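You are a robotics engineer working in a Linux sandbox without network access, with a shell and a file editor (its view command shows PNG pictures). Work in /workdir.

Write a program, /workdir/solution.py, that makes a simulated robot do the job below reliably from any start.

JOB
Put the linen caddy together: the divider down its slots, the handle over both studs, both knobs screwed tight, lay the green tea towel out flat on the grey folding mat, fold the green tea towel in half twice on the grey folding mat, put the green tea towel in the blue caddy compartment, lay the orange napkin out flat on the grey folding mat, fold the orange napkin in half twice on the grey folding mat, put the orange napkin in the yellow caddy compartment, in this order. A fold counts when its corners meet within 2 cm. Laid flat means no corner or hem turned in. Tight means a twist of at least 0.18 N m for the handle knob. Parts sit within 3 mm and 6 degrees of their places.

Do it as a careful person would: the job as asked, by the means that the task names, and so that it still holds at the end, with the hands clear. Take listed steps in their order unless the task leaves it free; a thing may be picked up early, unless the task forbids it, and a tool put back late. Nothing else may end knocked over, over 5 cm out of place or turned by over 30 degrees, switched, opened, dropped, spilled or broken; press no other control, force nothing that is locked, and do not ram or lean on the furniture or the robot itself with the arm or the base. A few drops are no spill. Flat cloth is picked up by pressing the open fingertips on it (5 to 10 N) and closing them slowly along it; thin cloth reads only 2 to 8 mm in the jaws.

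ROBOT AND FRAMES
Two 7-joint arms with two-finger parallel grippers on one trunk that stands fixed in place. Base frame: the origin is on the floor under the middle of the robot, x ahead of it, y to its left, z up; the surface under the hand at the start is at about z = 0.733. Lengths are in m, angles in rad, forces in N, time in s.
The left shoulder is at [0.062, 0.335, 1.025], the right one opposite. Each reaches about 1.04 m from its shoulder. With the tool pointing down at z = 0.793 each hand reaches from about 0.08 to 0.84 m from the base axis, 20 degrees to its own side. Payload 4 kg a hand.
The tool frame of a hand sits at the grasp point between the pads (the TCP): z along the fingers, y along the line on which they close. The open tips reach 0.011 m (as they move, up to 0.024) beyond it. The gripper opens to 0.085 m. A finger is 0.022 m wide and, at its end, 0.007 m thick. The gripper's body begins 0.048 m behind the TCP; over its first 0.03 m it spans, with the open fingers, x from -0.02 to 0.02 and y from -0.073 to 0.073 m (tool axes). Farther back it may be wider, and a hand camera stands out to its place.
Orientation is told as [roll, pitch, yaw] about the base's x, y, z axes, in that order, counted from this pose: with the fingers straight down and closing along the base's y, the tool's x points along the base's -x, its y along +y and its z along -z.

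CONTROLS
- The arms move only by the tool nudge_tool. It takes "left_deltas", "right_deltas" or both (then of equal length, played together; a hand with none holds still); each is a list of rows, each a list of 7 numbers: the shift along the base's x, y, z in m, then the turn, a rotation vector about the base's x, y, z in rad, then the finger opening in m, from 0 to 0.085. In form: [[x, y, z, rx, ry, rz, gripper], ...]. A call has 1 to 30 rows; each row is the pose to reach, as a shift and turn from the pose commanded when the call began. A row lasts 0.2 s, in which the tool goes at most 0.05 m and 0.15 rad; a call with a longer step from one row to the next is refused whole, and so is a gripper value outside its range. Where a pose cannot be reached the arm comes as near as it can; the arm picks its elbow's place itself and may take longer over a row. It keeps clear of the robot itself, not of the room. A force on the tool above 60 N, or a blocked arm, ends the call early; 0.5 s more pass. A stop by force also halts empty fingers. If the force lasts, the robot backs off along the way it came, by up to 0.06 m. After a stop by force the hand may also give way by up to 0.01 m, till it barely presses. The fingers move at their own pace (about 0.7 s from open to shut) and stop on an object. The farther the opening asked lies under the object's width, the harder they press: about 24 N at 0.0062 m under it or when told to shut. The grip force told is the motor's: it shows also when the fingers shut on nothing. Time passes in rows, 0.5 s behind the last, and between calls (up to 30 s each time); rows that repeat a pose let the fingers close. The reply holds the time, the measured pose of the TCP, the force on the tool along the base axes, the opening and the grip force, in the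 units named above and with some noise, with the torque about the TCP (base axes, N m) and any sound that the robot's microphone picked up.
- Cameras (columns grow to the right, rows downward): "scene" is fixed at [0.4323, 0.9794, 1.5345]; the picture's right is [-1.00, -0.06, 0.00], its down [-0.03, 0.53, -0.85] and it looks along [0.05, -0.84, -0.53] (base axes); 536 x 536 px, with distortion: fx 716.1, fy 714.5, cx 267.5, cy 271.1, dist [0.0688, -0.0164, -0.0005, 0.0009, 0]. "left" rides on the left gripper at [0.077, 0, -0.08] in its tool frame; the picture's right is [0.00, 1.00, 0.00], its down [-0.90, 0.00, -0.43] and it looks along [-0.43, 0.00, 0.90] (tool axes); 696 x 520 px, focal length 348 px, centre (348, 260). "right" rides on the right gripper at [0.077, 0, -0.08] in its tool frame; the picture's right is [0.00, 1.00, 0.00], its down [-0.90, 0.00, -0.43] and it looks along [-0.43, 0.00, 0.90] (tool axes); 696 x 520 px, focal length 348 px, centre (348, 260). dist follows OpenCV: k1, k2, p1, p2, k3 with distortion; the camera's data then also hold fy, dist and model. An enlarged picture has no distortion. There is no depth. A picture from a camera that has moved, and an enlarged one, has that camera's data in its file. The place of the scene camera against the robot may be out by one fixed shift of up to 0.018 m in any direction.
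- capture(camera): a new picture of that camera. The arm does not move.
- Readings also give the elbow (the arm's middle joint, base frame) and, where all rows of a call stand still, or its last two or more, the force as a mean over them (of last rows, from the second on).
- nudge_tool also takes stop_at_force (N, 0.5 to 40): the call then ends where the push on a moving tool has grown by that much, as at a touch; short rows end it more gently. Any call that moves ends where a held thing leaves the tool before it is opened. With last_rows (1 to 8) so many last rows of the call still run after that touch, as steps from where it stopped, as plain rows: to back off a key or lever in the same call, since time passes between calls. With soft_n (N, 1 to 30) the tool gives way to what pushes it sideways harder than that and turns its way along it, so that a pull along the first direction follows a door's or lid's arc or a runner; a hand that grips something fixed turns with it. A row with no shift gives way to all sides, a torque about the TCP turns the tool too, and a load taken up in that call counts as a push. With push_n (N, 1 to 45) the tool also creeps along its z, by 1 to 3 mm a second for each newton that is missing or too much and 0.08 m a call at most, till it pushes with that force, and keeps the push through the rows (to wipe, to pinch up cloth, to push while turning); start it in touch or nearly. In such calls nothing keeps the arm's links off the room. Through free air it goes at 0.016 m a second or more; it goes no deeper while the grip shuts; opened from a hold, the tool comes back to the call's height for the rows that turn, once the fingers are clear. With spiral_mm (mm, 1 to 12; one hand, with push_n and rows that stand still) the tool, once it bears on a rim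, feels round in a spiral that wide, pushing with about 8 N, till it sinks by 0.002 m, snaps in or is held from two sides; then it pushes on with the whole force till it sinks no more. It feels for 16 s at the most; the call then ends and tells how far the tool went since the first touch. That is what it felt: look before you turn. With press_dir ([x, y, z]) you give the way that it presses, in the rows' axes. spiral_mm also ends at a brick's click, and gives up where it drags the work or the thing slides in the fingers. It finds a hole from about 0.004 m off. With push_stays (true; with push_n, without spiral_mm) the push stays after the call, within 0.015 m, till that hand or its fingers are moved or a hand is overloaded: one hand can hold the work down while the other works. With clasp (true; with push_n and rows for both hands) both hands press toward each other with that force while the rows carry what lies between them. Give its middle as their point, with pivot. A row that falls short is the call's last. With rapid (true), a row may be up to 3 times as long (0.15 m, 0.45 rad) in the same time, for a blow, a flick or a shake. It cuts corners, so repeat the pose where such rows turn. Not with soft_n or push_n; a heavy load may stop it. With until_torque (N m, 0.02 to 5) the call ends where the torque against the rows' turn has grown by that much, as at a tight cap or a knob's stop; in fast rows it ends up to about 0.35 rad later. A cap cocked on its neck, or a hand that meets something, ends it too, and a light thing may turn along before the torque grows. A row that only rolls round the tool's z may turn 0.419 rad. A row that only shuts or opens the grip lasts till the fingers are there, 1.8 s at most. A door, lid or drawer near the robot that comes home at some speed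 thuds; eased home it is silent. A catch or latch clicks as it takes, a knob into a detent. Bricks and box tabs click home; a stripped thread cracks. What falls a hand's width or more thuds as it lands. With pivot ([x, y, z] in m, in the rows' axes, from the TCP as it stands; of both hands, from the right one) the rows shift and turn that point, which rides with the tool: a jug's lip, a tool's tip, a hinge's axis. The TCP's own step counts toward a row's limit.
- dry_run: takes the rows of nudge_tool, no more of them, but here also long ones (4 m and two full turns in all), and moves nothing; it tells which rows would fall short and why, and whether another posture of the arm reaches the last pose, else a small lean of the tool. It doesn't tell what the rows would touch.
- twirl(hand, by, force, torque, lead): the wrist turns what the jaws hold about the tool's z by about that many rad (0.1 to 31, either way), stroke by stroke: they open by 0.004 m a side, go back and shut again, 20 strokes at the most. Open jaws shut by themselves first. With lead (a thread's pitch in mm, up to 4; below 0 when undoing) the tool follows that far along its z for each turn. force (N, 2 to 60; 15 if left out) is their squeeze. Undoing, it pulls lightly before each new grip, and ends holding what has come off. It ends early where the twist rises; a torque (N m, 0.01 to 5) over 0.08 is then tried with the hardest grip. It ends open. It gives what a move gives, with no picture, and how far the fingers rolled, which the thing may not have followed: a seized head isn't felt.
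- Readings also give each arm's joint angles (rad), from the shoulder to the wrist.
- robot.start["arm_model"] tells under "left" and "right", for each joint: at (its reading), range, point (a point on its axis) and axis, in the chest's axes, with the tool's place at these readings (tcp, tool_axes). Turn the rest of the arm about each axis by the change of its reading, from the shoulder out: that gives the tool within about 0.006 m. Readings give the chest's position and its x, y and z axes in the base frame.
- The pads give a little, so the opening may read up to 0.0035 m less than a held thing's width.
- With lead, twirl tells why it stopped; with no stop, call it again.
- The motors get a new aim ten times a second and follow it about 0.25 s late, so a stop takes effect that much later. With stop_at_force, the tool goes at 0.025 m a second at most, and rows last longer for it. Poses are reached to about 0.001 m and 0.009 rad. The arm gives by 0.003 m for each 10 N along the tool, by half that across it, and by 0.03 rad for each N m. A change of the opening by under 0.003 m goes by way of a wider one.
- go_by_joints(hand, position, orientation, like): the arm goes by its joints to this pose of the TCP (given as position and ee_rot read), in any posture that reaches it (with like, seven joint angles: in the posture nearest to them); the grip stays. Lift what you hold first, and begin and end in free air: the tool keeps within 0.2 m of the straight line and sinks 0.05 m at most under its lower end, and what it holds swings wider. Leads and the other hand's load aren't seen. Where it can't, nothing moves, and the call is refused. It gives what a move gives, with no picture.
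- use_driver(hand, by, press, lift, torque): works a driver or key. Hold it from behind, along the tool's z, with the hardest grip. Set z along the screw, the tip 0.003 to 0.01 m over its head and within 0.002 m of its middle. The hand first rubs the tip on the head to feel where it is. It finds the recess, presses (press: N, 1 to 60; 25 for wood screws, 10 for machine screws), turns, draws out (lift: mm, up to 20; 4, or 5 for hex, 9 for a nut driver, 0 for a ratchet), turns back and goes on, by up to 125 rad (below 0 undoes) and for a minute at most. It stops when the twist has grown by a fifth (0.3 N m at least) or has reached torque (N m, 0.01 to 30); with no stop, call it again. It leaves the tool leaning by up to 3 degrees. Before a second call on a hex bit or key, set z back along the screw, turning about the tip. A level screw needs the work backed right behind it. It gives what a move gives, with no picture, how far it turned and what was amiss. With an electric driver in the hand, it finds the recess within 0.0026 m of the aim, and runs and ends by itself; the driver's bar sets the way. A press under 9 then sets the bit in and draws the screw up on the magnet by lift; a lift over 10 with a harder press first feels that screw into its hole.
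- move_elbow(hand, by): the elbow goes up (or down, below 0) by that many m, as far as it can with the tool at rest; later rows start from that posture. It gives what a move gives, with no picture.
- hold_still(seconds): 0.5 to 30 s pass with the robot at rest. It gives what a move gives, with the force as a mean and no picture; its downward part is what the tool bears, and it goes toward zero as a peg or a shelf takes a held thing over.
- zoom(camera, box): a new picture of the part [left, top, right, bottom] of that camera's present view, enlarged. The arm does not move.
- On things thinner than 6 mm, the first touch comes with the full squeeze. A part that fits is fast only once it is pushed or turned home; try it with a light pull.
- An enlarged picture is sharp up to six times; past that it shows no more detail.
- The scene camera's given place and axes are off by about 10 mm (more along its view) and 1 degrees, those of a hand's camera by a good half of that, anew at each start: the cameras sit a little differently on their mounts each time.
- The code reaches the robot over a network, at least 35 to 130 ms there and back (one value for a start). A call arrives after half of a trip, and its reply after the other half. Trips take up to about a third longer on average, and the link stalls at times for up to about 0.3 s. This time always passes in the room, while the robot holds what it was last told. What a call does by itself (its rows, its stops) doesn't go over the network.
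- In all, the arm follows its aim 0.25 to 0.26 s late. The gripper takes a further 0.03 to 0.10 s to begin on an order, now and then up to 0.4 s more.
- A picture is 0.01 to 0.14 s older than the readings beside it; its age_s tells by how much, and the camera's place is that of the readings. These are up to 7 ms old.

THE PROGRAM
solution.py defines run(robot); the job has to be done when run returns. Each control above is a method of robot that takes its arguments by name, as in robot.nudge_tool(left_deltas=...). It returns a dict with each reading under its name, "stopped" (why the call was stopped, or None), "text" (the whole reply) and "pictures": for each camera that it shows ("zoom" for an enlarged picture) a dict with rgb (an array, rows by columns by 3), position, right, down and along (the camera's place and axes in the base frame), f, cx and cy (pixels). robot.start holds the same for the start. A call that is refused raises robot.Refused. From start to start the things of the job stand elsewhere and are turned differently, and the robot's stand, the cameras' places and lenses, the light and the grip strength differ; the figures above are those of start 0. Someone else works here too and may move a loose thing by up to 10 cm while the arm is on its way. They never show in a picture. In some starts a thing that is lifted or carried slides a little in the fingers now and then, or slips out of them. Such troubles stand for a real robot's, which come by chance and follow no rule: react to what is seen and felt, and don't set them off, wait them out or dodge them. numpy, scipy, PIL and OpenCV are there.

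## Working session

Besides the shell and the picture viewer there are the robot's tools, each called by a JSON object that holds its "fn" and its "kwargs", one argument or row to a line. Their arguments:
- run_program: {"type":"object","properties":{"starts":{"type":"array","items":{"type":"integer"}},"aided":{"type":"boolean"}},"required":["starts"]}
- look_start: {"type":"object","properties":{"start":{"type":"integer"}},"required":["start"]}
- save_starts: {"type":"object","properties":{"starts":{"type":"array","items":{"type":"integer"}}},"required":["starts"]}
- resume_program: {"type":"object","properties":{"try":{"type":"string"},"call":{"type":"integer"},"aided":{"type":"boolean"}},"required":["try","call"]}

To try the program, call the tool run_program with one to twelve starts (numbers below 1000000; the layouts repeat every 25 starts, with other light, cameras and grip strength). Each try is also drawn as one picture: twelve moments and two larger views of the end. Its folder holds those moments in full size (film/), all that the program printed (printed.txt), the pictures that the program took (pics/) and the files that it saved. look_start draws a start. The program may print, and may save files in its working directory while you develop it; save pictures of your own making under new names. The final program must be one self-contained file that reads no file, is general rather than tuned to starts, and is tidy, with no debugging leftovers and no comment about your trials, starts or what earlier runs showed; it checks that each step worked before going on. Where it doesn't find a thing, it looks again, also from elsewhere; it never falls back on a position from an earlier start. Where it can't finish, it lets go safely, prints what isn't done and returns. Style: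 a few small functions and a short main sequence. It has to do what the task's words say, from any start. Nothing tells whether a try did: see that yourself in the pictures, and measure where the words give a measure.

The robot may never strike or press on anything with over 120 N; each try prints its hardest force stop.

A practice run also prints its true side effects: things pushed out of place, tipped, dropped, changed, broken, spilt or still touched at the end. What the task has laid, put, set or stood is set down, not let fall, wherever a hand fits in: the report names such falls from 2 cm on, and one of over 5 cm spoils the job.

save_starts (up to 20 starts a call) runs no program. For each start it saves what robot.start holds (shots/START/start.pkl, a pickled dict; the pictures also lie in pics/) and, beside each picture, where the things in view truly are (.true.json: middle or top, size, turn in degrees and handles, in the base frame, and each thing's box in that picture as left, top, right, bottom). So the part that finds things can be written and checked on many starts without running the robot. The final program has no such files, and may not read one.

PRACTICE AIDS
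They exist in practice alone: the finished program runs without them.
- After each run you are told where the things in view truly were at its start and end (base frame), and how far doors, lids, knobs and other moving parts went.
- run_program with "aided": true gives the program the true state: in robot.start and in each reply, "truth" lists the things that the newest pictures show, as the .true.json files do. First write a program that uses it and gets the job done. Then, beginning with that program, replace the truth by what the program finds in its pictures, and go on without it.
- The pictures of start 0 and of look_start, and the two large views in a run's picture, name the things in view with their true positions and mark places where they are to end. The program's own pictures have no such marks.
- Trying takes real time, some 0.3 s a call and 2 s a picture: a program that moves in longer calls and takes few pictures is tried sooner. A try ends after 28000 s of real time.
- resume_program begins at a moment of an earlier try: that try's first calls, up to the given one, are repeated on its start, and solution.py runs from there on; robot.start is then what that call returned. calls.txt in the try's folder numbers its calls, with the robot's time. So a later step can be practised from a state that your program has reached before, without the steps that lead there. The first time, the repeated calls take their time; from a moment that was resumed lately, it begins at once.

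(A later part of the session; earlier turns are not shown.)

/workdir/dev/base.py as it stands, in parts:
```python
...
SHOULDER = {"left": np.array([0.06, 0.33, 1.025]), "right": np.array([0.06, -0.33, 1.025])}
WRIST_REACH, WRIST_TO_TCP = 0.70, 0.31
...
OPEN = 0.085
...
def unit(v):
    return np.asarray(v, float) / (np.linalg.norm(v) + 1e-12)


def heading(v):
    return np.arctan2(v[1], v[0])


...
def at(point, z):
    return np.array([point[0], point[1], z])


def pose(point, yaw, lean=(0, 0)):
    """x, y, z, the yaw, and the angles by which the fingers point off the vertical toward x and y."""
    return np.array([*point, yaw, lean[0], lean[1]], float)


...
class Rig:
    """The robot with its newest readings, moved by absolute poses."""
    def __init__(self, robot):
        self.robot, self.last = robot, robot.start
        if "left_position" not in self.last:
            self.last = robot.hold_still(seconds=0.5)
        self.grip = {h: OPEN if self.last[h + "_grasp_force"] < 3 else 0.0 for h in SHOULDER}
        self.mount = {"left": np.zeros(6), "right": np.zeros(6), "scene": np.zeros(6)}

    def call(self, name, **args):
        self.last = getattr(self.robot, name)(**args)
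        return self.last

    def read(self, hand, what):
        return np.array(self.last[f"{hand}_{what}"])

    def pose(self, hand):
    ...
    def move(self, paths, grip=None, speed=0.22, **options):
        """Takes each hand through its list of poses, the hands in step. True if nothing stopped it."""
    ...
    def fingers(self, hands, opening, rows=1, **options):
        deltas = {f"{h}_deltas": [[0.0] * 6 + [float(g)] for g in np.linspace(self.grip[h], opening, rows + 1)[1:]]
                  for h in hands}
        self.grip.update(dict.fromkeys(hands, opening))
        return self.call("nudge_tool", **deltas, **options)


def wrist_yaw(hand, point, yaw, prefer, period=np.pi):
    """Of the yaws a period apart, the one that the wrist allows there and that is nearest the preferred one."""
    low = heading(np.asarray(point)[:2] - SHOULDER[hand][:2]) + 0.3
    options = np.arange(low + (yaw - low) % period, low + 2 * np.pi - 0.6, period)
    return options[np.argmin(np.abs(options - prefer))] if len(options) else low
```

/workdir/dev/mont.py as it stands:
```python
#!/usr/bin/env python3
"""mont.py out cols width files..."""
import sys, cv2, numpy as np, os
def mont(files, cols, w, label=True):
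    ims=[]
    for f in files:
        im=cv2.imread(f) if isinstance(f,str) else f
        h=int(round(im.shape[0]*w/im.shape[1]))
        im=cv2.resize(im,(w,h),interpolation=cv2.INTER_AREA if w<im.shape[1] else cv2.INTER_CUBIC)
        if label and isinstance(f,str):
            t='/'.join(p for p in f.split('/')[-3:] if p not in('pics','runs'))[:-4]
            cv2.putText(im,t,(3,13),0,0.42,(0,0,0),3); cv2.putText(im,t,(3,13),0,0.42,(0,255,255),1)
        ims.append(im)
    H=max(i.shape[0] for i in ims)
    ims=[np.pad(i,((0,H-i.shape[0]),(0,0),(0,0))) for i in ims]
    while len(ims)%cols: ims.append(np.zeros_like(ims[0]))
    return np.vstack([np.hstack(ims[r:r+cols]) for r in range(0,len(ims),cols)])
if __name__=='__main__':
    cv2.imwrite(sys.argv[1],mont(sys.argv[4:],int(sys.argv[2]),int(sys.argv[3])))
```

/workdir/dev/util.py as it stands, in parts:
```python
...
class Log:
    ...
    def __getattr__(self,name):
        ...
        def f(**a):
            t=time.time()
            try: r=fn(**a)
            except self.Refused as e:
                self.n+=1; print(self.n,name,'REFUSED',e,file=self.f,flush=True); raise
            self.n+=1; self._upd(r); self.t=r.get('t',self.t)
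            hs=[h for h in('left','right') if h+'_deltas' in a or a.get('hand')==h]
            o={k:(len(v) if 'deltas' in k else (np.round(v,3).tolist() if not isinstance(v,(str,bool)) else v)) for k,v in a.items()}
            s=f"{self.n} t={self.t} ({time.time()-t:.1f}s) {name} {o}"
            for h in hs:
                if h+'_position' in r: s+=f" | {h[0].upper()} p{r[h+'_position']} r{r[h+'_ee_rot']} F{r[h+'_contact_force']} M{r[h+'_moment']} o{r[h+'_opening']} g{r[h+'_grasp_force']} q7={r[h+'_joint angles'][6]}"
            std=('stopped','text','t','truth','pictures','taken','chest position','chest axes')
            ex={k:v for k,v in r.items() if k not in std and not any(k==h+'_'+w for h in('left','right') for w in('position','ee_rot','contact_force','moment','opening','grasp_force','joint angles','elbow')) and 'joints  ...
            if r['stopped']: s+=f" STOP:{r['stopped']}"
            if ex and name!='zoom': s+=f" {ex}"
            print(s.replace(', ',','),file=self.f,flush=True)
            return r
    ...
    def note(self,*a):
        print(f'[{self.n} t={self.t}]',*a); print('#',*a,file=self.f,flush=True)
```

View /workdir/view/a.png

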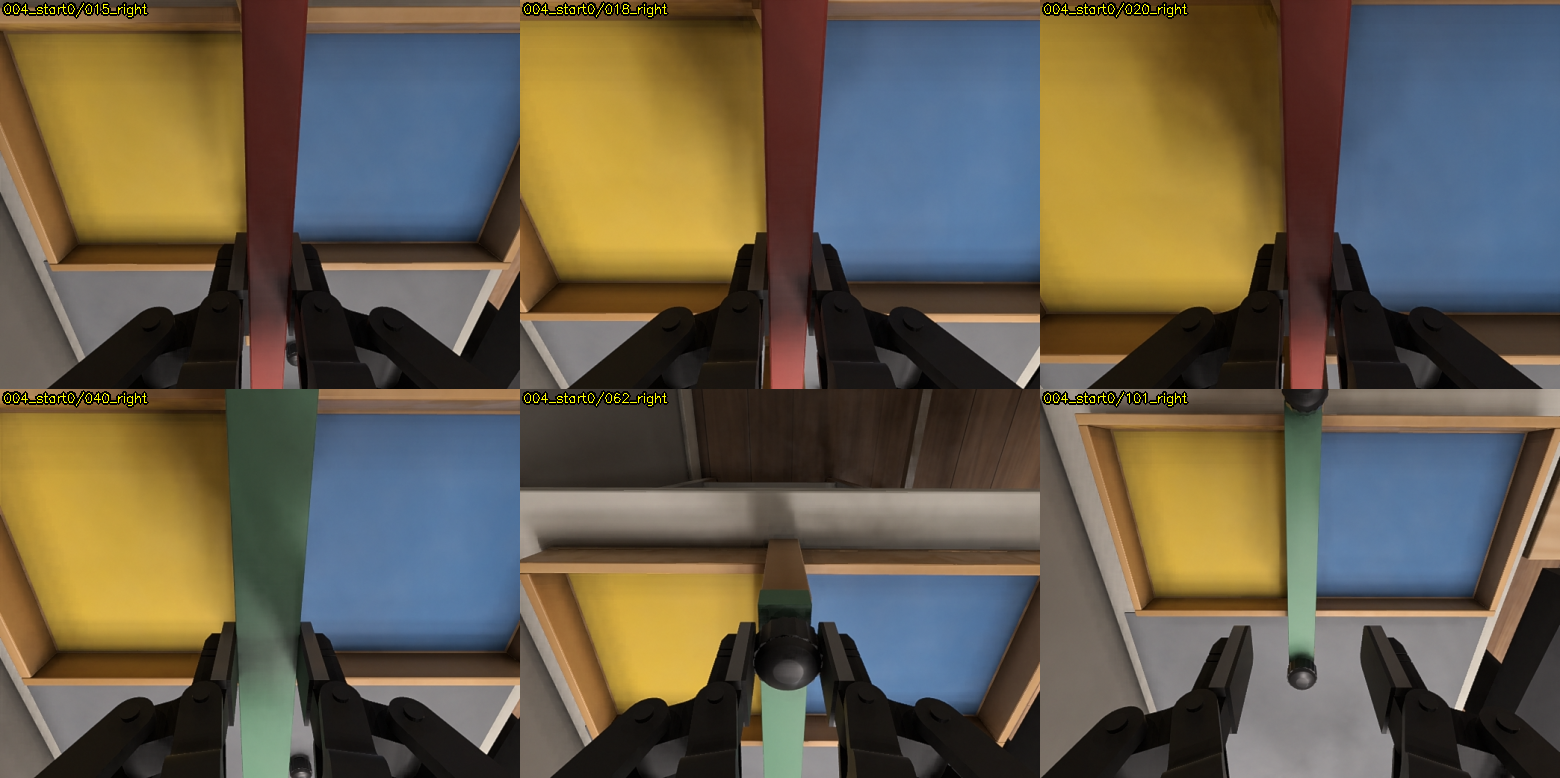

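```bash
cd /workdir; cat > dev/aided_asm.py <<'EOF'
from base import *
def lean_for(hand,p,reach=WRIST_REACH):
    d=unit((np.asarray(p)-SHOULDER[hand])[:2])
    for a in np.arange(0,1.3,0.02):
        w=np.asarray(p)-WRIST_TO_TCP*np.array([*(d*np.sin(a)),-np.cos(a)])
        if np.linalg.norm(w-SHOULDER[hand])<reach: break
    return d*a
def assemble(rig, rb, look=False):
    H='right'
    T=dict(rb.truth)
    c=np.array(T['linen caddy']['centre']); mid=c+[0.02,0,0]
    Y=np.pi/2
    if look:
        for p,y,l in [(mid+[0,0.03,0.02],Y,(0,0.3)),(mid+[0.0,0.05,0.0],Y,(0,0.1)),(mid+[-0.07,0.05,0.0],0.6,(0.1,0.1))]:
            rig.move({H:[pose(at(mid,0.95),y),pose(p,y,l)]}); rb.capture(camera=H); rb.zoom(camera=H,box=[228,200,468,440])
        rig.move({H:[pose(at(mid+[-0.07,0,0],0.95),y)]})
    def pick(t,z,open_,yaw):
        p=np.array(t['centre'])
        rig.move({H:[pose(at(rig.pose(H),0.93),rig.pose(H)[3]),pose(at(p,0.93),yaw),pose(at(p,z+0.04),yaw)]},grip=open_)
        rig.move({H:pose(at(p,z),yaw)},speed=0.1); rig.move({H:pose(at(p,z),yaw)})
        rig.fingers([H],0.0)
        rig.move({H:pose(at(p,0.95),yaw)})
    t=T['caddy divider']; yaw=wrist_yaw(H,t['centre'],np.radians(t['yaw']),np.pi/2)
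    pick(t,0.782,0.045,yaw)
    rig.move({H:[pose(at(mid,0.95),Y),pose(at(mid,0.935),Y)]}); rig.move({H:pose(at(mid,0.93),Y)})
    rb.capture(camera=H); rb.note(rb.truth['caddy divider'], rig.pose(H))
    rig.move({H:pose(at(mid,0.775),Y)},stop_at_force=15); rb.capture(camera=H)
    rb.note(rb.truth['caddy divider'])
    rig.move({H:pose(at(mid,0.765),Y)},stop_at_force=35); rb.capture(camera=H)
    rb.note(rb.truth['caddy divider'])
    rig.fingers([H],0.045)
    t=T['caddy handle']; yaw=wrist_yaw(H,t['centre'],np.radians(t['yaw']),np.pi/2)
    pick(t,0.757,0.05,yaw)
    rig.move({H:[pose(at(mid,0.95),Y),pose(at(mid,0.92),Y)]}); rig.move({H:pose(at(mid,0.915),Y)})
    rb.capture(camera=H); rb.note(rb.truth['caddy handle'], rig.pose(H))
    rig.move({H:pose(at(mid,0.86),Y)},stop_at_force=10)
    rb.note(rb.truth['caddy handle'])
    rig.fingers([H],0.05)
    for k,sg in ((0,-1),(1,1)):
        t=T[f'handle knob{k}']
        pick(t,0.757,0.055,1.0)
        s=mid+[0,sg*0.117,0]
        rig.move({H:[pose(at(s,0.95),Y),pose(at(s,0.92),Y)]}); rig.move({H:pose(at(s,0.915),Y)})
        rig.move({H:pose(at(s,0.88),Y)},stop_at_force=5)
        rig.fingers([H],0.05)
    rig.move({H:[pose(at(s,1.0),Y)]})
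EOF
cat > solution.py <<'EOF'
import sys; sys.path.insert(0,'/workdir/dev')
from base import *; from util import *
import aided_asm
from aided_asm import lean_for
def run(robot):
    rb=Log(robot); rig=Rig(rb)
    aided_asm.assemble(rig,rb,look=True)
    rb.note('assembled')
    m=np.array(rb.truth['grey folding mat']['top'])
    L,R='left','right'
    for name in ('green tea towel','orange napkin'):
        rig.move({R:pose([0.45,-0.40,1.0],np.pi/2,(0,0.9))},grip=OPEN)
        c=np.array(rb.truth[name]['centre']); l=lean_for(L,c)
        rig.move({L:[pose(at(c,0.95),0,l),pose(at(c,0.80),0,l)]},grip=0.06)
        rig.move({L:pose(at(c,0.74),0,l)},stop_at_force=5)
        rig.fingers([L],0.0,rows=8,push_n=6)
        rig.move({L:[pose(at(c,1.15),0,lean_for(L,at(c,1.15))),pose([0.45,0.0,1.17],0,lean_for(L,[0.45,0,1.17]))]})
        rig.call('hold_still',seconds=1)
        for cam in (L,R,'scene'): rb.capture(camera=cam)
        rb.note(rb.truth[name], rig.pose(L))
        rig.move({R:pose([0.35,-0.50,1.05],np.pi/2)})
        if name[0]=='g': a,b=[0.4,-0.2,1.0],[0.4,0.08,0.77]
        else: a,b=[0.6,-0.15,1.0],[0.6,0.08,0.77]
        rig.move({L:[pose(at(a,1.1),0,lean_for(L,at(a,1.1))),pose(a,0,lean_for(L,a)),pose(b,0)]},speed=0.15)
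        rig.fingers([L],OPEN)
        rig.move({L:[pose(at(b,0.9),0),pose([b[0]-0.05,-0.03,0.98],0)]})
        rb.capture(camera=L)
        rb.note(rb.truth[name], rig.pose(L))
    print(time.time()-rb.t0,' '*3000)
EOF
```

```text
(no output)
```

{"fn": "run_program", "kwargs": {
  "starts": [0,2,3],
  "aided": true
}}

```text
start 0: the program ran to its end; ended at 130 s after 80 calls; force stops 0; side effects: none; picture: runs/005_start0/film.png
truly, at the start (base frame, m): caddy divider middle [0.62, -0.285, 0.761], turned -97.0 degrees; caddy handle middle [0.44, -0.12, 0.741], turned 177.0 degrees; handle knob middle [0.746, -0.272, 0.744], turned -176.0 degrees; handle knob middle [0.509, -0.248, 0.744], turned 71.0 degrees; green tea towel middle [0.402, 0.168, 0.746], its own corners [[0.376, 0.258, 0.731], [0.34, 0.185, 0.733], [0.513, 0.074, 0.731], [0.547, 0.149, 0.732]], 29% lying open; grey folding mat top [0.55, -0.185, 0.733], turned -90.0 degrees; blue caddy compartment top [0.429, -0.545, 0.736], turned -90.0 degrees; orange napkin middle [0.663, 0.147, 0.747], its own corners [[0.707, 0.174, 0.731], [0.751, 0.106, 0.731], [0.601, 0.043, 0.731], [0.611, 0.263, 0.731]], 33% lying open; yellow caddy compartment top [0.672, -0.545, 0.736], turned -90.0 degrees; linen caddy middle [0.54, -0.545, 0.805], turned -90.0 degrees; fountain tower middle [0.49, 0.378, 0.797], turned -90.0 degrees; fountain auger middle [0.585, 0.398, 0.819], turned -90.0 degrees; small tier middle [0.375, 0.393, 0.743], turned -90.0 degrees; peg stand middle [0.585, 0.398, 0.741], turned -90.0 degrees
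truly, at the end (base frame, m): caddy divider middle [0.561, -0.545, 0.764], turned -90.0 degrees; caddy handle middle [0.561, -0.544, 0.858], turned 90.0 degrees; handle knob middle [0.56, -0.428, 0.883], turned 104.0 degrees; green tea towel middle [0.392, 0.037, 0.747], its own corners [[0.331, -0.007, 0.734], [0.361, -0.055, 0.743], [0.423, -0.06, 0.734], [0.521, 0.001, 0.734]], 23% lying open; grey folding mat top [0.55, -0.185, 0.733], turned -90.0 degrees; blue caddy compartment top [0.429, -0.545, 0.736], turned -90.0 degrees; orange napkin middle [0.604, 0.04, 0.748], its own corners [[0.675, 0.011, 0.733], [0.656, -0.064, 0.734], [0.513, -0.079, 0.734], [0.596, 0.109, 0.731]], 32% lying open; yellow caddy compartment top [0.672, -0.545, 0.736], turned -90.0 degrees; linen caddy middle [0.54, -0.545, 0.805], turned -90.0 degrees

start 2: the program ran to its end; ended at 142 s after 81 calls; force stops 0; side effects: none; picture: runs/005_start2/film.png
truly, at the start (base frame, m): caddy divider middle [0.679, -0.308, 0.761], turned 57.0 degrees; caddy handle middle [0.465, -0.231, 0.741], turned -172.0 degrees; handle knob middle [0.453, -0.333, 0.744], turned 157.0 degrees; handle knob middle [0.592, -0.119, 0.744], turned 13.0 degrees; green tea towel middle [0.382, 0.197, 0.746], its own corners [[0.362, 0.276, 0.731], [0.37, 0.191, 0.731], [0.481, 0.104, 0.731], [0.528, 0.169, 0.732]], 28% lying open; grey folding mat top [0.55, -0.185, 0.733], turned -90.0 degrees; blue caddy compartment top [0.429, -0.545, 0.736], turned -90.0 degrees; orange napkin middle [0.668, 0.143, 0.747], its own corners [[0.712, 0.17, 0.73], [0.757, 0.099, 0.731], [0.667, 0.044, 0.731], [0.588, 0.252, 0.731]], 27% lying open; yellow caddy compartment top [0.672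, -0.545, 0.736], turned -90.0 degrees; fountain tower middle [0.49, 0.378, 0.797], turned -90.0 degrees; linen caddy middle [0.54, -0.545, 0.805], turned -90.0 degrees; fountain auger middle [0.585, 0.398, 0.819], turned -90.0 degrees; small tier middle [0.375, 0.393, 0.743], turned -90.0 degrees
truly, at the end (base frame, m): caddy divider middle [0.56, -0.546, 0.764], turned 90.0 degrees; caddy handle middle [0.56, -0.544, 0.858], turned 90.0 degrees; handle knob middle [0.559, -0.428, 0.883], turned 47.0 degrees; green tea towel middle [0.386, 0.006, 0.748], its own corners [[0.374, -0.037, 0.734], [0.26, -0.145, 0.738], [0.462, -0.066, 0.747], [0.508, -0.014, 0.734]], 29% lying open; grey folding mat top [0.55, -0.185, 0.733], turned -90.0 degrees; blue caddy compartment top [0.428, -0.545, 0.736], turned -90.0 degrees; orange napkin middle [0.602, 0.062, 0.749], its own corners [[0.642, 0.121, 0.73], [0.689, -0.036, 0.734], [0.556, -0.06, 0.736], [0.598, 0.014, 0.734]], 28% lying open; linen caddy middle [0.539, -0.545, 0.805], turned -90.0 degrees

start 3: the program ran to its end; ended at 145 s after 81 calls; force stops 1, the hardest at 67 N; side effects: none; picture: runs/005_start3/film.png
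truly, at the start (base frame, m): caddy divider middle [0.616, -0.199, 0.761], turned 92.0 degrees; caddy handle middle [0.417, -0.148, 0.741], turned -90.0 degrees; handle knob middle [0.462, -0.345, 0.744], turned -47.0 degrees; handle knob middle [0.624, -0.361, 0.744], turned -37.0 degrees; green tea towel middle [0.408, 0.165, 0.746], its own corners [[0.402, 0.256, 0.731], [0.363, 0.202, 0.735], [0.502, 0.066, 0.731], [0.533, 0.121, 0.732]], 28% lying open; grey folding mat top [0.55, -0.185, 0.733], turned -90.0 degrees; blue caddy compartment top [0.429, -0.545, 0.736], turned -90.0 degrees; orange napkin middle [0.716, 0.169, 0.75], its own corners [[0.747, 0.2, 0.73], [0.798, 0.142, 0.758], [0.791, 0.128, 0.751], [0.62, 0.226, 0.731]], 23% lying open; yellow caddy compartment top [0.672, -0.545, 0.736], turned -90.0 degrees; fountain tower middle [0.49, 0.378, 0.797], turned -90.0 degrees; fountain auger middle [0.585, 0.398, 0.819], turned -90.0 degrees; peg stand middle [0.585, 0.398, 0.741], turned -90.0 degrees; linen caddy middle [0.54, -0.545, 0.805], turned -90.0 degrees; small tier middle [0.375, 0.393, 0.743], turned -90.0 degrees; medium tier middle [0.475, 0.483, 0.743], turned -90.0 degrees
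truly, at the end (base frame, m): caddy divider middle [0.561, -0.546, 0.764], turned 90.0 degrees; caddy handle middle [0.562, -0.547, 0.858], turned -90.0 degrees; handle knob middle [0.56, -0.663, 0.883], turned -17.0 degrees; handle knob middle [0.63, -0.366, 0.744], turned -34.0 degrees; green tea towel middle [0.388, -0.003, 0.747], its own corners [[0.38, -0.137, 0.736], [0.352, -0.139, 0.734], [0.495, -0.061, 0.735], [0.475, -0.035, 0.741]], 28% lying open; grey folding mat top [0.55, -0.185, 0.733], turned -90.0 degrees; blue caddy compartment top [0.429, -0.545, 0.736], turned -90.0 degrees; orange napkin middle [0.599, 0.049, 0.747], its own corners [[0.638, 0.02, 0.736], [0.605, -0.061, 0.735], [0.666, 0.001, 0.753], [0.552, 0.034, 0.735]], 20% lying open; yellow caddy compartment top [0.672, -0.547, 0.736], turned -90.0 degrees; linen caddy middle [0.541, -0.546, 0.805], turned -90.0 degrees
```

```bash
cd /workdir; for d in $(ls -d runs/* | tail -3); do echo $d; cat $d/printed.txt | sed "s/'name': //; s/, /,/g; s/'size[^]]*\]//; s/  */ /g; s/'corners.*'top_z/top_z/" ; done
```

```text
runs/005_start0
[18 t=20.6] {'caddy divider','centre': [0.559,-0.544,0.909],,'yaw': -90.0,'tilt': 1,'foot_top_z': [0.88,0.938]} [ 0.5596 -0.5445 0.9307 1.569 -0.002 0.005 ]
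[20 t=27.7] {'caddy divider','centre': [0.56,-0.545,0.764],,'yaw': -90.0,'tilt': 0,'foot_top_z': [0.736,0.792]}
[22 t=29.2] {'caddy divider','centre': [0.56,-0.545,0.764],,'yaw': -90.0,'tilt': 0,'foot_top_z': [0.736,0.792]}
[31 t=43.9] {'caddy handle','centre': [0.561,-0.544,0.899],,'yaw': 90.0,'tilt': 0,'foot_top_z': [0.89,0.907]} [ 0.5606 -0.5445 0.9144 1.574 -0.003 0.003 ]
[32 t=46.7] {'caddy handle','centre': [0.561,-0.544,0.858],,'yaw': 90.0,'tilt': 0,'foot_top_z': [0.85,0.866]}
[52 t=77.2] assembled
[61 t=91.7] {'green tea towel','centre': [0.437,-0.005,1.098],top_z': 1.19,'own_corners': [[0.381,0.036,0.998],[0.41,-0.027,0.999],[0.471,0.008,0.98],[0.513,0.006,1.034]],'lies_open': 0.12} [ 0.4478 -0.0013 1.1671 0. 0. -0.002 ]
[66 t=102.5] {'green tea towel','centre': [0.392,0.037,0.747],top_z': 0.798,'own_corners': [[0.331,-0.007,0.734],[0.361,-0.055,0.743],[0.423,-0.06,0.734],[0.522,-0.001,0.734]],'lies_open': 0.23} [ 0.348 -0.0298 0.9794 0. 0.002 0.004 ]
[75 t=119.6] {'orange napkin','centre': [0.448,-0.002,1.109],top_z': 1.187,'own_corners': [[0.519,0.015,1.047],[0.501,-0.019,0.996],[0.346,-0.045,1.016],[0.447,0.028,1.068]],'lies_open': 0.15} [ 0.4463 0.0021 1.1646 0. -0.007 -0.002 ]
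[80 t=130.2] {'orange napkin','centre': [0.604,0.04,0.748],top_z': 0.788,'own_corners': [[0.675,0.011,0.733],[0.656,-0.064,0.734],[0.513,-0.079,0.734],[0.596,0.109,0.731]],'lies_open': 0.32} [ 0.5518 -0.032 0.9797 -0.002 0.005 0.002 ]
130.4635293483734 
runs/005_start2
[19 t=25.3] {'caddy divider','centre': [0.56,-0.545,0.91],,'yaw': 90.0,'tilt': 0,'foot_top_z': [0.881,0.938]} [ 0.5598 -0.5446 0.9301 1.574 -0.005 -0.003 ]
[21 t=32.5] {'caddy divider','centre': [0.559,-0.545,0.764],,'yaw': 90.0,'tilt': 0,'foot_top_z': [0.736,0.792]}
[23 t=34.0] {'caddy divider','centre': [0.559,-0.546,0.764],,'yaw': 90.0,'tilt': 0,'foot_top_z': [0.736,0.792]}
[32 t=49.1] {'caddy handle','centre': [0.56,-0.544,0.899],,'yaw': 90.0,'tilt': 0,'foot_top_z': [0.89,0.908]} [ 0.5598 -0.5445 0.9158 1.578 0.002 0.002 ]
[33 t=52.0] {'caddy handle','centre': [0.56,-0.544,0.858],,'yaw': 90.0,'tilt': 0,'foot_top_z': [0.85,0.866]}
[53 t=82.1] assembled
[62 t=102.8] {'green tea towel','centre': [0.441,0.002,1.065],top_z': 1.168,'own_corners': [[0.427,0.069,0.967],[0.381,-0.029,0.899],[0.496,0.019,0.976],[0.524,-0.003,1.018]],'lies_open': 0.12} [ 0.4506 0.0012 1.1691 -0.001 -0.002 0.002 ]
[67 t=113.6] {'green tea towel','centre': [0.386,0.006,0.748],top_z': 0.788,'own_corners': [[0.374,-0.037,0.734],[0.26,-0.145,0.738],[0.462,-0.066,0.747],[0.508,-0.014,0.734]],'lies_open': 0.29} [ 0.3531 -0.0305 0.9785 0.002 0.004 0.007 ]
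[76 t=131.0] {'orange napkin','centre': [0.45,0.007,1.113],top_z': 1.191,'own_corners': [[0.472,0.058,1.06],[0.505,-0.02,1.017],[0.392,-0.038,1.005],[0.444,0.033,1.046]],'lies_open': 0.16} [ 0.4491 -0.0007 1.167 -0.002 -0.005 -0.007 ]
[81 t=141.5] {'orange napkin','centre': [0.602,0.062,0.749],top_z': 0.792,'own_corners': [[0.642,0.121,0.73],[0.689,-0.036,0.734],[0.556,-0.06,0.736],[0.598,0.014,0.734]],'lies_open': 0.28} [ 0.55 -0.0304 0.9804 0.002 0.002 0.003 ]
135.83185601234436 
runs/005_start3
[19 t=26.1] {'caddy divider','centre': [0.559,-0.545,0.909],,'yaw': 90.0,'tilt': 0,'foot_top_z': [0.88,0.937]} [ 0.5589 -0.5439 0.9301 1.571 0.002 -0.002 ]
[21 t=33.1] {'caddy divider','centre': [0.56,-0.544,0.764],,'yaw': 90.0,'tilt': 0,'foot_top_z': [0.736,0.792]}
[23 t=34.9] {'caddy divider','centre': [0.56,-0.544,0.764],,'yaw': 90.0,'tilt': 0,'foot_top_z': [0.736,0.792]}
[32 t=48.3] {'caddy handle','centre': [0.559,-0.542,0.9],,'yaw': -90.0,'tilt': 0,'foot_top_z': [0.891,0.908]} [ 0.5591 -0.5438 0.9161 1.573 0. -0.002 ]
[33 t=51.2] {'caddy handle','centre': [0.561,-0.544,0.858],,'yaw': -90.0,'tilt': 0,'foot_top_z': [0.85,0.866]}
[53 t=79.2] assembled
[62 t=99.2] {'green tea towel','centre': [0.442,-0.003,1.054],top_z': 1.186,'own_corners': [[0.44,0.029,0.906],[0.385,-0.014,0.893],[0.529,0.007,0.979],[0.513,-0.043,1.025]],'lies_open': 0.13} [ 0.4505 -0.0022 1.1663 -0.002 -0.002 0.004 ]
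[67 t=110.9] {'green tea towel','centre': [0.388,-0.003,0.747],top_z': 0.786,'own_corners': [[0.38,-0.137,0.736],[0.352,-0.139,0.734],[0.495,-0.061,0.735],[0.475,-0.035,0.741]],'lies_open': 0.28} [ 0.3497 -0.0311 0.9787 -0.002 0.005 0.002 ]
[76 t=133.3] {'orange napkin','centre': [0.447,0.003,1.111],top_z': 1.184,'own_corners': [[0.475,0.047,1.041],[0.446,-0.001,0.996],[0.52,-0.01,1.115],[0.408,0.027,1.058]],'lies_open': 0.12} [ 0.4496 0.0009 1.167 -0.004 -0.011 -0.003 ]
[81 t=144.5] {'orange napkin','centre': [0.599,0.049,0.747],top_z': 0.781,'own_corners': [[0.638,0.02,0.736],[0.605,-0.061,0.735],[0.666,0.001,0.753],[0.552,0.034,0.735]],'lies_open': 0.2} [ 0.5514 -0.031 0.9804 0.005 0.002 0.002 ]
156.0730881690979 
```

```bash
cd /workdir; ls runs/005_start0/pics/*.png | xargs -n1 basename | tr '\n' ' '; grep -n "STOP" runs/005_start3/log.txt | cut -c1-260 | grep -v "as much as"; dev/mont.py view/a.png 3 600 $(ls runs/005_start0/pics/*zoom.png); dev/mont.py view/b.png 4 480 $(ls runs/005_start0/pics/*.png | tail -8) $(ls runs/005_start3/pics/*.png | tail -8)
```

```text
000_left.png 000_right.png 000_scene.png 002_right.png 003_zoom.png 006_right.png 007_zoom.png 009_right.png 010_zoom.png 021_right.png 024_right.png 026_right.png 037_right.png 071_left.png 072_right.png 073_scene.png 079_left.png 089_left.png 090_right.png 091_scene.png 097_left.png 24:22 t=34.9 (0.9s) nudge_tool {'right_deltas': 1,'stop_at_force': 35} | R p[0.5605,-0.5437,0.7843] r[-0.002,0.002,1.573] F[-0.6,0.6,-0.7] M[-0.04,-0.03,0.01] o0.0146 g42.4 q7=-1.672 STOP:stopped in row 1 (right hand): the force on the tool changed by as much 
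37:33 t=51.2 (1.5s) nudge_tool {'right_deltas': 2,'stop_at_force': 10} | R p[0.5607,-0.5458,0.8745] r[-0.002,0.002,1.571] F[-0.2,0.0,0.0] M[-0.17,0.01,-0.02] o0.0259 g42.8 q7=-1.726 STOP:stopped in row 2 (right hand): the force on the tool changed by as much a
51:46 t=70.3 (0.5s) nudge_tool {'right_deltas': 1} | R p[0.6256,-0.3699,0.7759] r[-0.021,0.084,0.977] F[-0.2,-2.5,2.1] M[0.06,0.13,0.03] o0.0548 g0.0 q7=-2.667 STOP:stopped in row 1 (right hand): the force on the tool passed its limit at 67 N (the readings are
53:48 t=72.7 (0.5s) nudge_tool {'right_deltas': 4} | R p[0.6296,-0.3667,0.8167] r[-0.032,0.032,0.983] F[2.1,-0.5,8.0] M[-0.01,0.22,0.0] o0.0 g29.9 q7=-2.634 STOP:stopped in row 3 (right hand): the held thing left the tool; the commanded pose is now the measure
```

View /workdir/view/a.png

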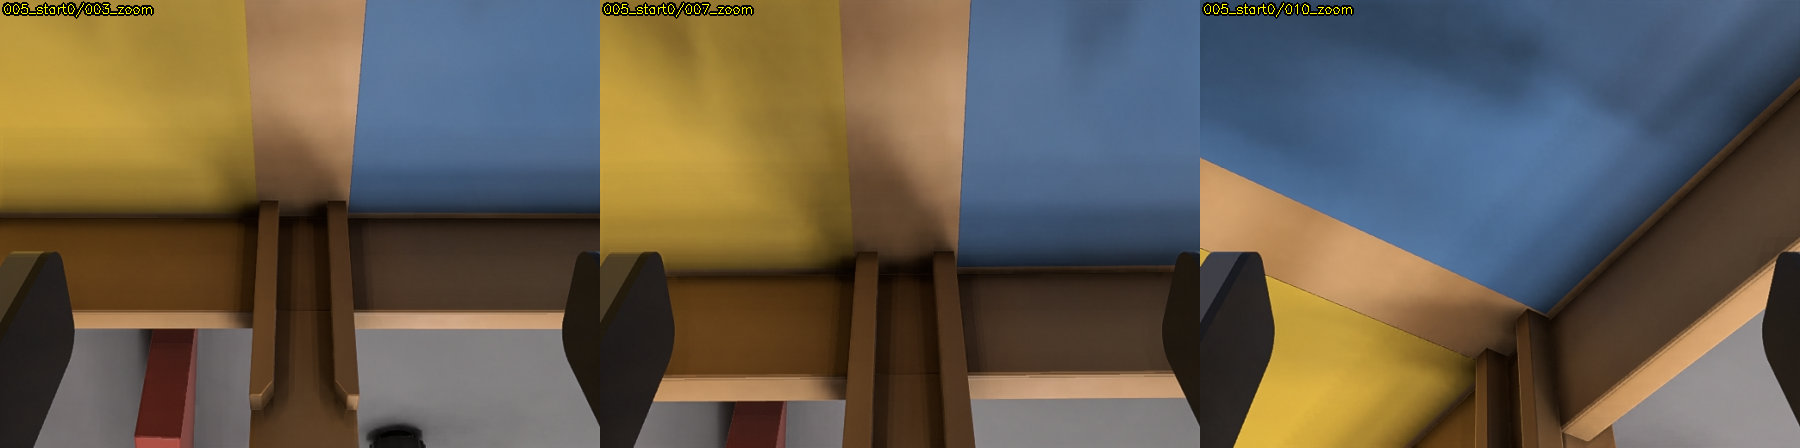

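View /workdir/view/b.png

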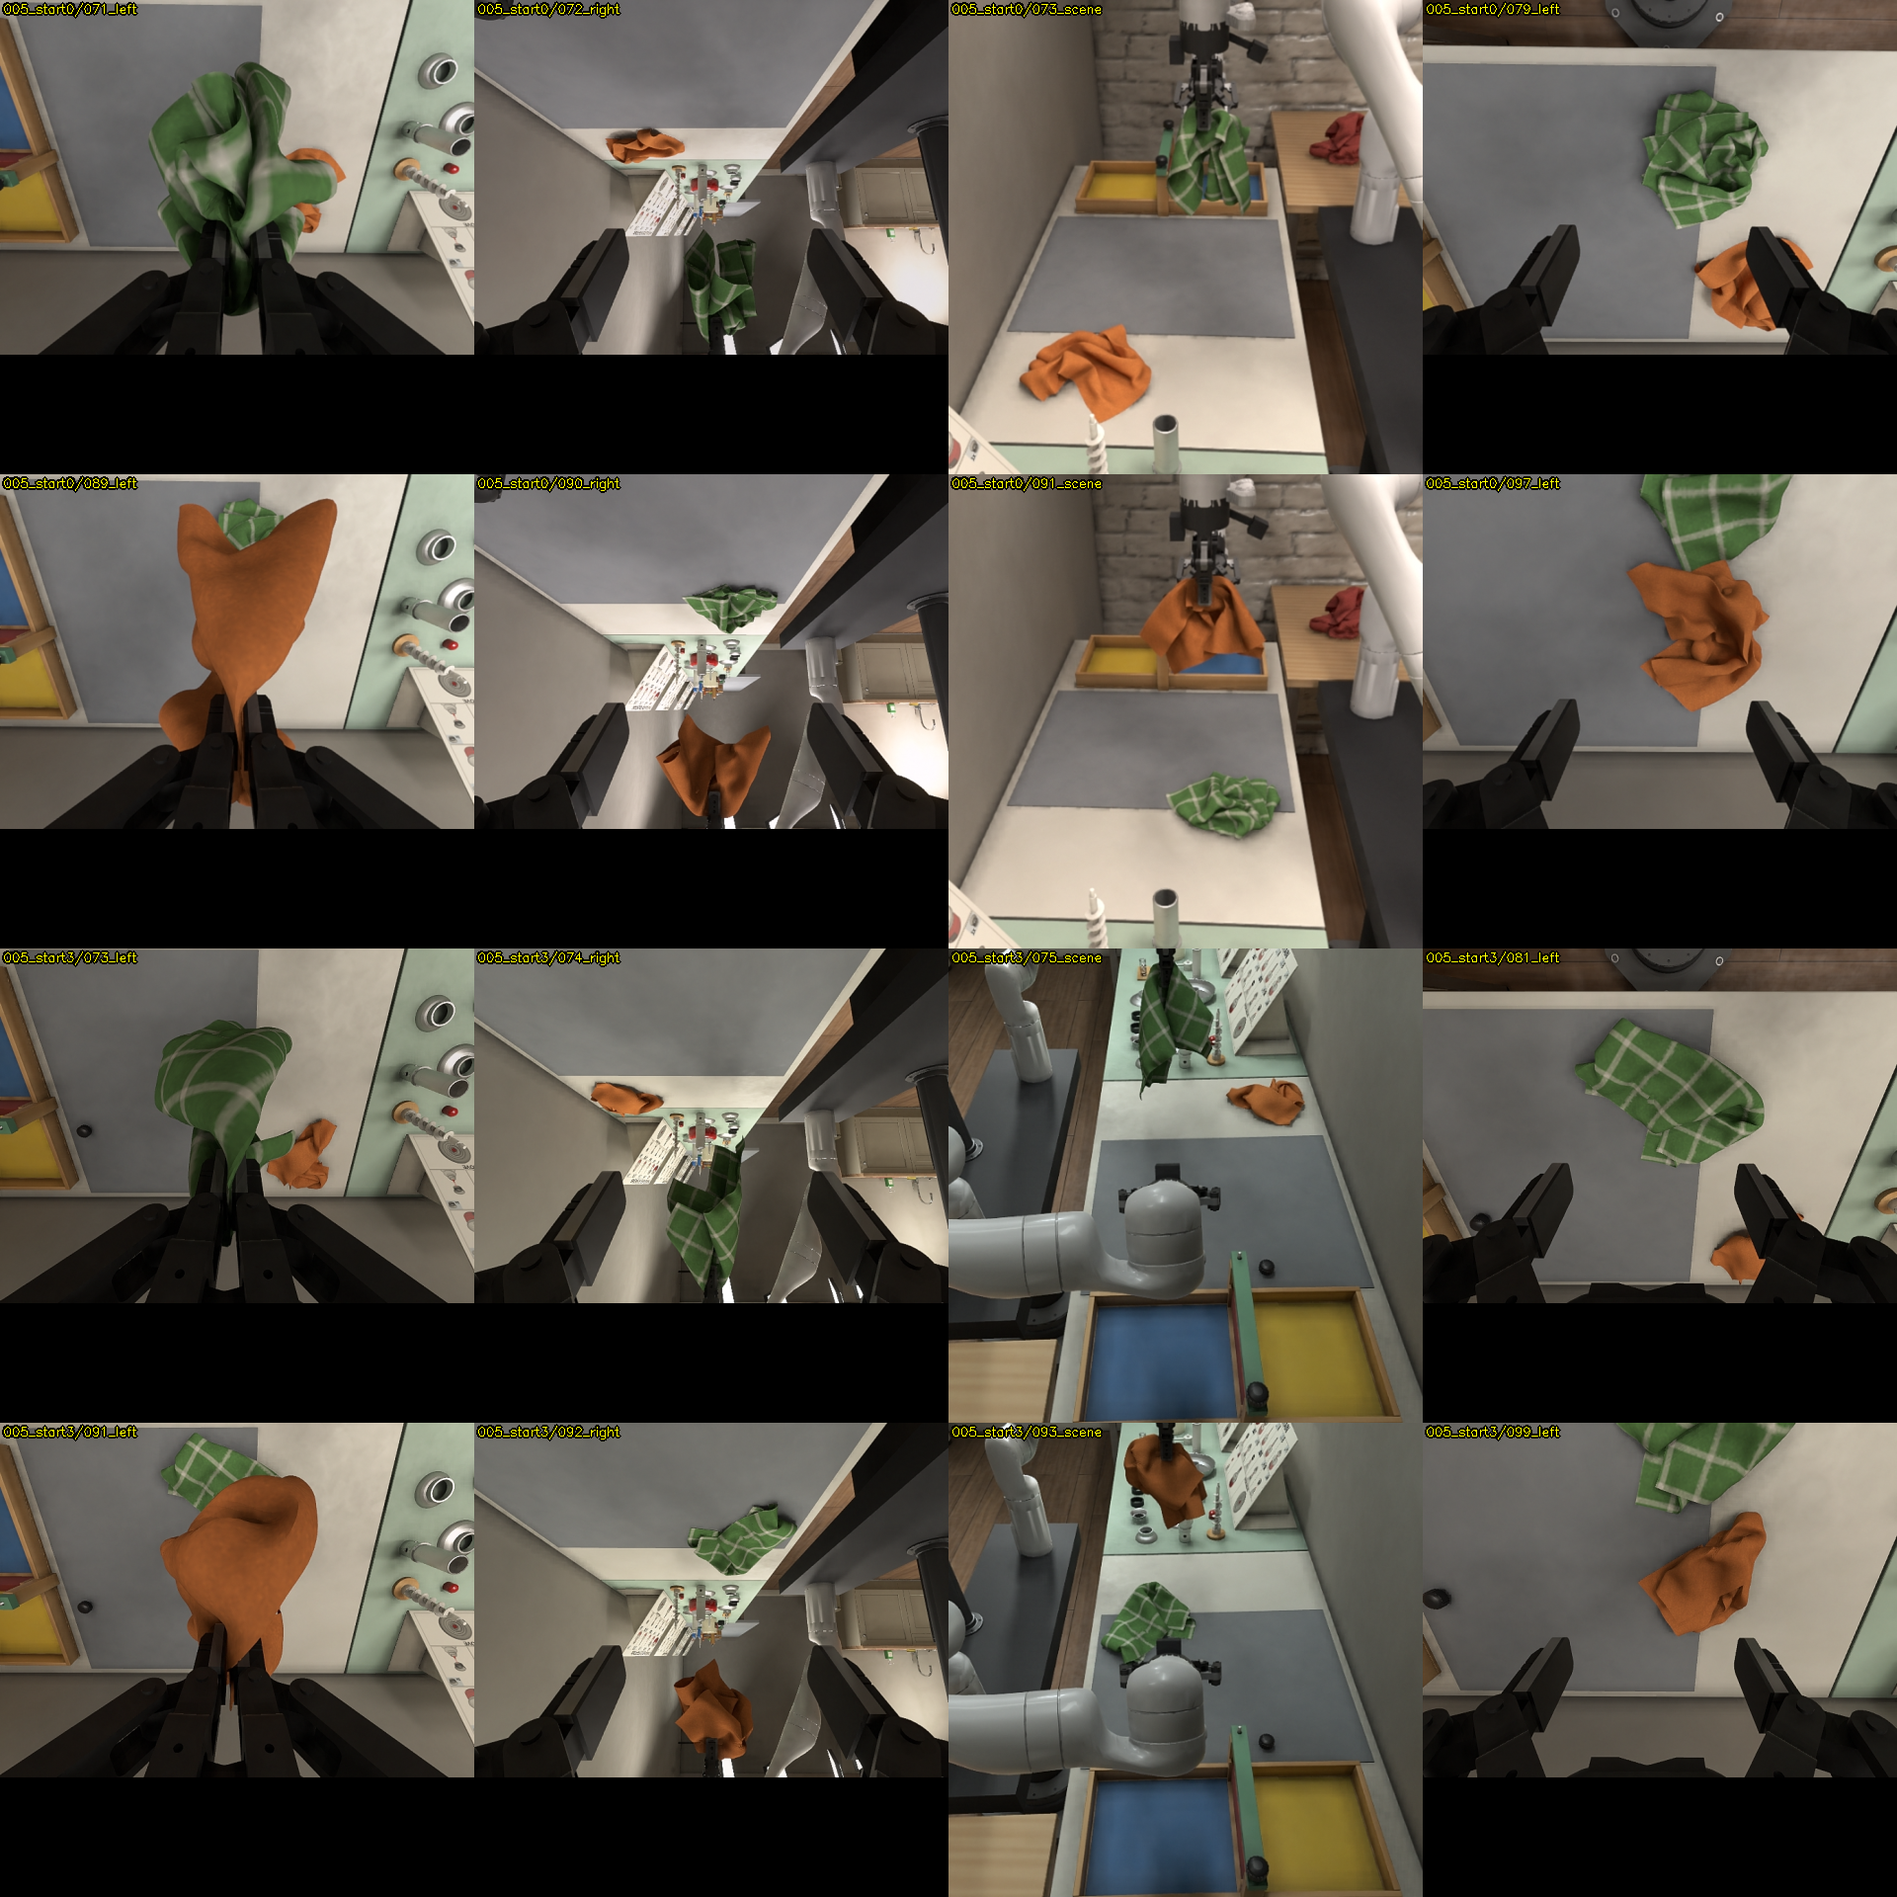

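```bash
cd /workdir; cat > dev/cl.py <<'EOF'
from base import *
from aided_asm import lean_for
L,R='left','right'
def P(h,p,yaw,lean=None):
    return pose(p,yaw,lean_for(h,p) if lean is None else lean)
def project(pic,X):
    d=np.asarray(X,float)-pic['position']; z=d@pic['along']
    return np.stack([pic['cx']+pic['f']*(d@pic['right'])/z, pic['cy']+pic['f']*(d@pic['down'])/z],-1)
def ortho(pic,c,half=(0.3,0.3),res=0.001,z=0.735):
    xs=c[0]+np.arange(-half[0],half[0],res); ys=c[1]+np.arange(-half[1],half[1],res)
    X=np.stack([*np.meshgrid(xs,ys,indexing='ij'),np.full((len(xs),len(ys)),z)],-1)
    uv=project(pic,X).astype(np.float32)
    return cv2.remap(pic['rgb'],uv[...,0]-0.5,uv[...,1]-0.5,cv2.INTER_LINEAR)
class X:
    def __init__(s,rig,rb,mat): s.rig,s.rb,s.m,s.k=rig,rb,np.array(mat),0
    def park(s,h):
        r=s.rig; p=r.pose(h)
        tgt=pose([0.40,0.2,1.05],0) if h==L else pose([0.40,-0.55,1.05],0.3)
        r.move({h:[P(h,at(p,max(p[2],0.95)),p[3]),tgt]})
    def top(s,name,tag=''):
        r=s.rig
        if r.pose(L)[1]<0.15: s.park(L)
        p=r.pose(R)
        r.move({R:[P(R,at(p,max(p[2],0.95)),p[3]),pose([s.m[0]-0.1,s.m[1],1.18],0.0)]},grip=OPEN)
        pic=s.rb.capture(camera=R)['pictures'][R]
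        im=ortho(pic,s.m)
        t=s.rb.truth[name]
        for i,c in enumerate(t['own_corners']):
            q=(np.array(c[:2])-s.m[:2]+0.3)*1000
            cv2.circle(im,(int(q[1]),int(q[0])),4,(255,0,255),1); cv2.putText(im,str(i),(int(q[1])+5,int(q[0])),0,0.5,(255,0,255),1)
        s.save(im,'top'+tag)
        s.rb.note(tag,t['own_corners'],t['lies_open'],t['top_z'],{k:v for k,v in t.items() if k not in('name','centre','corners','own_corners','lies_open','top_z')})
        return np.array(t['own_corners'])
    def save(s,im,tag):
        cv2.imwrite(f'v{s.k:02d}_{tag}.png',im[...,::-1]); s.k+=1
    def snap(s,cam,tag='',about=None,size=0.25):
        pic=s.rb.capture(camera=cam)['pictures'][cam]
        if about is not None:
            uv=project(pic,about); r=pic['f']*size/((np.asarray(about)-pic['position'])@pic['along'])
            H,W=pic['rgb'].shape[:2]
            box=[int(max(0,uv[0]-r)),int(max(0,uv[1]-r)),int(min(W,uv[0]+r)),int(min(H,uv[1]+r))]
            try: pic=s.rb.zoom(camera=cam,box=box)['pictures']['zoom']
            except Exception as e: print(e)
        s.save(pic['rgb'],cam+tag)
    def pinch(s,tg,opening=0.04,push=6,rows=6):
        r=s.rig
        r.move({h:[P(h,at(r.pose(h),max(0.9,r.pose(h)[2])),r.pose(h)[3]),np.r_[at(p,0.86),p[3:]],np.r_[at(p,0.775),p[3:]]] for h,p in tg.items()},grip=opening)
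        for h,p in tg.items():
            r.move({h:np.r_[at(p,0.735),p[3:]]},stop_at_force=3)
            r.fingers([h],0.0,rows=rows,push_n=push)
            s.rb.note('pinch',h,r.read(h,'opening'),r.pose(h),r.read(h,'contact_force'))
EOF
cat > solution.py <<'EOF'
import sys; sys.path.insert(0,'/workdir/dev')
from cl import *; from util import *
def run(robot):
    rb=Log(robot); rig=Rig(rb); x=X(rig,rb,[0.55,-0.185,0.733])
    rb.capture(camera='scene')
    for name,k in (('green tea towel',3),):
        t=rb.truth[name]; c=np.array(t['own_corners'][k]); d=unit(at(np.array(t['centre'])-c,0))
        g=c+0.015*d
        rig.move({R:pose([0.45,-0.45,1.0],np.pi/2,(0,1.1))},grip=OPEN)
        x.pinch({L:P(L,g,wrist_yaw(L,g,heading(d)+np.pi/2,0))},0.05)
        x.snap(L)
        y=rig.pose(L)[3]
        rig.move({L:[P(L,at(g,1.0),y),P(L,[0.45,0.05,1.22],y)]})
        for yy in (0,1.0,2.0):
            rig.move({L:[P(L,[0.45,0.05,1.22],yy)]}); rig.call('hold_still',seconds=1)
            x.snap(R,about=[0.45,0.05,1.0]); rb.note(rb.truth[name]['own_corners'],rig.pose(L),rig.read(L,'opening'))
        x.park(R)
        rig.move({L:[P(L,[0.5,-0.3,1.15],2.0),P(L,[0.5,-0.3,1.1],2.0),P(L,[0.42,0.0,0.77],2.0)]},speed=0.15)
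        rig.fingers([L],0.04)
        C=x.top(name)
        c=C[(k+2)%4]; d=unit(at(C[k]-c,0)); g=c+0.015*d
        x.pinch({R:P(R,g,wrist_yaw(R,g,heading(d)+np.pi/2,1.5))},0.05)
        x.snap(R)
        y=rig.pose(R)[3]
        rig.move({R:[P(R,at(g,1.0),y),P(R,[0.45,-0.25,1.22],y)]})
        rig.move({L:pose([0.45,0.25,1.05],-np.pi/2+2*np.pi,(0,-1.0))},grip=OPEN)
        for yy in (y,y+1.0):
            rig.move({R:[P(R,[0.45,-0.25,1.22],yy)]}); rig.call('hold_still',seconds=1)
            x.snap(L,about=[0.45,-0.25,1.0]); rb.note(rb.truth[name]['own_corners'],rig.pose(R),rig.read(R,'opening'))
        rig.move({R:[P(R,[0.72,-0.2,1.18],y),P(R,[0.72,-0.2,1.12],y),P(R,[0.40,-0.2,0.8],y),P(R,[0.33,-0.2,0.77],y)]},speed=0.15)
        rig.fingers([R],0.04)
        C=x.top(name)
    print(time.time()-rb.t0,' '*3000)
EOF
cat > dev/last.sh <<'EOF'
#!/bin/bash
# last.sh n cols width : prints and montages the newest n runs
cd /workdir
ds=$(ls -dt runs/* | head -${1:-1} | sort -V)
for d in $ds; do echo $d; sed "s/, /,/g; s/  */ /g" $d/printed.txt | cut -c1-${W:-260}; done
f=$(for d in $ds; do ls $d/v*.png 2>/dev/null; done)
[ -n "$f" ] && dev/mont.py view/a.png ${2:-4} ${3:-420} $f
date
EOF
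chmod +x dev/last.sh
```

```text
(no output)
```

{"fn": "resume_program", "kwargs": {
  "try": "005_start0",
  "call": 52,
  "aided": true
}}

```text
start 0: the program ran to its end; ended at 174 s after 45 calls; force stops 0; side effects: none; picture: runs/006_start0/film.png
truly, at the start (base frame, m): caddy divider middle [0.62, -0.285, 0.761], turned -97.0 degrees; caddy handle middle [0.44, -0.12, 0.741], turned 177.0 degrees; handle knob middle [0.746, -0.272, 0.744], turned -176.0 degrees; handle knob middle [0.509, -0.248, 0.744], turned 71.0 degrees; green tea towel middle [0.402, 0.168, 0.746], its own corners [[0.376, 0.258, 0.731], [0.34, 0.185, 0.733], [0.513, 0.074, 0.731], [0.547, 0.149, 0.732]], 29% lying open; grey folding mat top [0.55, -0.185, 0.733], turned -90.0 degrees; blue caddy compartment top [0.429, -0.545, 0.736], turned -90.0 degrees; orange napkin middle [0.663, 0.147, 0.747], its own corners [[0.707, 0.174, 0.731], [0.751, 0.106, 0.731], [0.601, 0.043, 0.731], [0.611, 0.263, 0.731]], 33% lying open; yellow caddy compartment top [0.672, -0.545, 0.736], turned -90.0 degrees; linen caddy middle [0.54, -0.545, 0.805], turned -90.0 degrees; fountain tower middle [0.49, 0.378, 0.797], turned -90.0 degrees; fountain auger middle [0.585, 0.398, 0.819], turned -90.0 degrees; small tier middle [0.375, 0.393, 0.743], turned -90.0 degrees; peg stand middle [0.585, 0.398, 0.741], turned -90.0 degrees
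truly, at the end (base frame, m): caddy divider middle [0.561, -0.545, 0.764], turned -90.0 degrees; caddy handle middle [0.561, -0.544, 0.858], turned 90.0 degrees; handle knob middle [0.56, -0.662, 0.883], turned -143.0 degrees; handle knob middle [0.56, -0.428, 0.883], turned 104.0 degrees; green tea towel middle [0.386, -0.244, 0.752], its own corners [[0.396, -0.283, 0.734], [0.541, -0.256, 0.734], [0.344, -0.248, 0.734], [0.46, -0.188, 0.734]], 23% lying open; grey folding mat top [0.55, -0.185, 0.733], turned -90.0 degrees; blue caddy compartment top [0.429, -0.545, 0.736], turned -90.0 degrees; orange napkin middle [0.422, -0.19, 0.752], its own corners [[0.492, -0.284, 0.734], [0.419, -0.256, 0.778], [0.384, -0.228, 0.739], [0.54, -0.15, 0.734]], 28% lying open; yellow caddy compartment top [0.672, -0.545, 0.736], turned -90.0 degrees; fountain tower middle [0.49, 0.378, 0.797], turned -90.0 degrees; fountain auger middle [0.585, 0.398, 0.819], turned -90.0 degrees; small tier middle [0.375, 0.393, 0.743], turned -90.0 degrees; peg stand middle [0.585, 0.398, 0.741], turned -90.0 degrees
```

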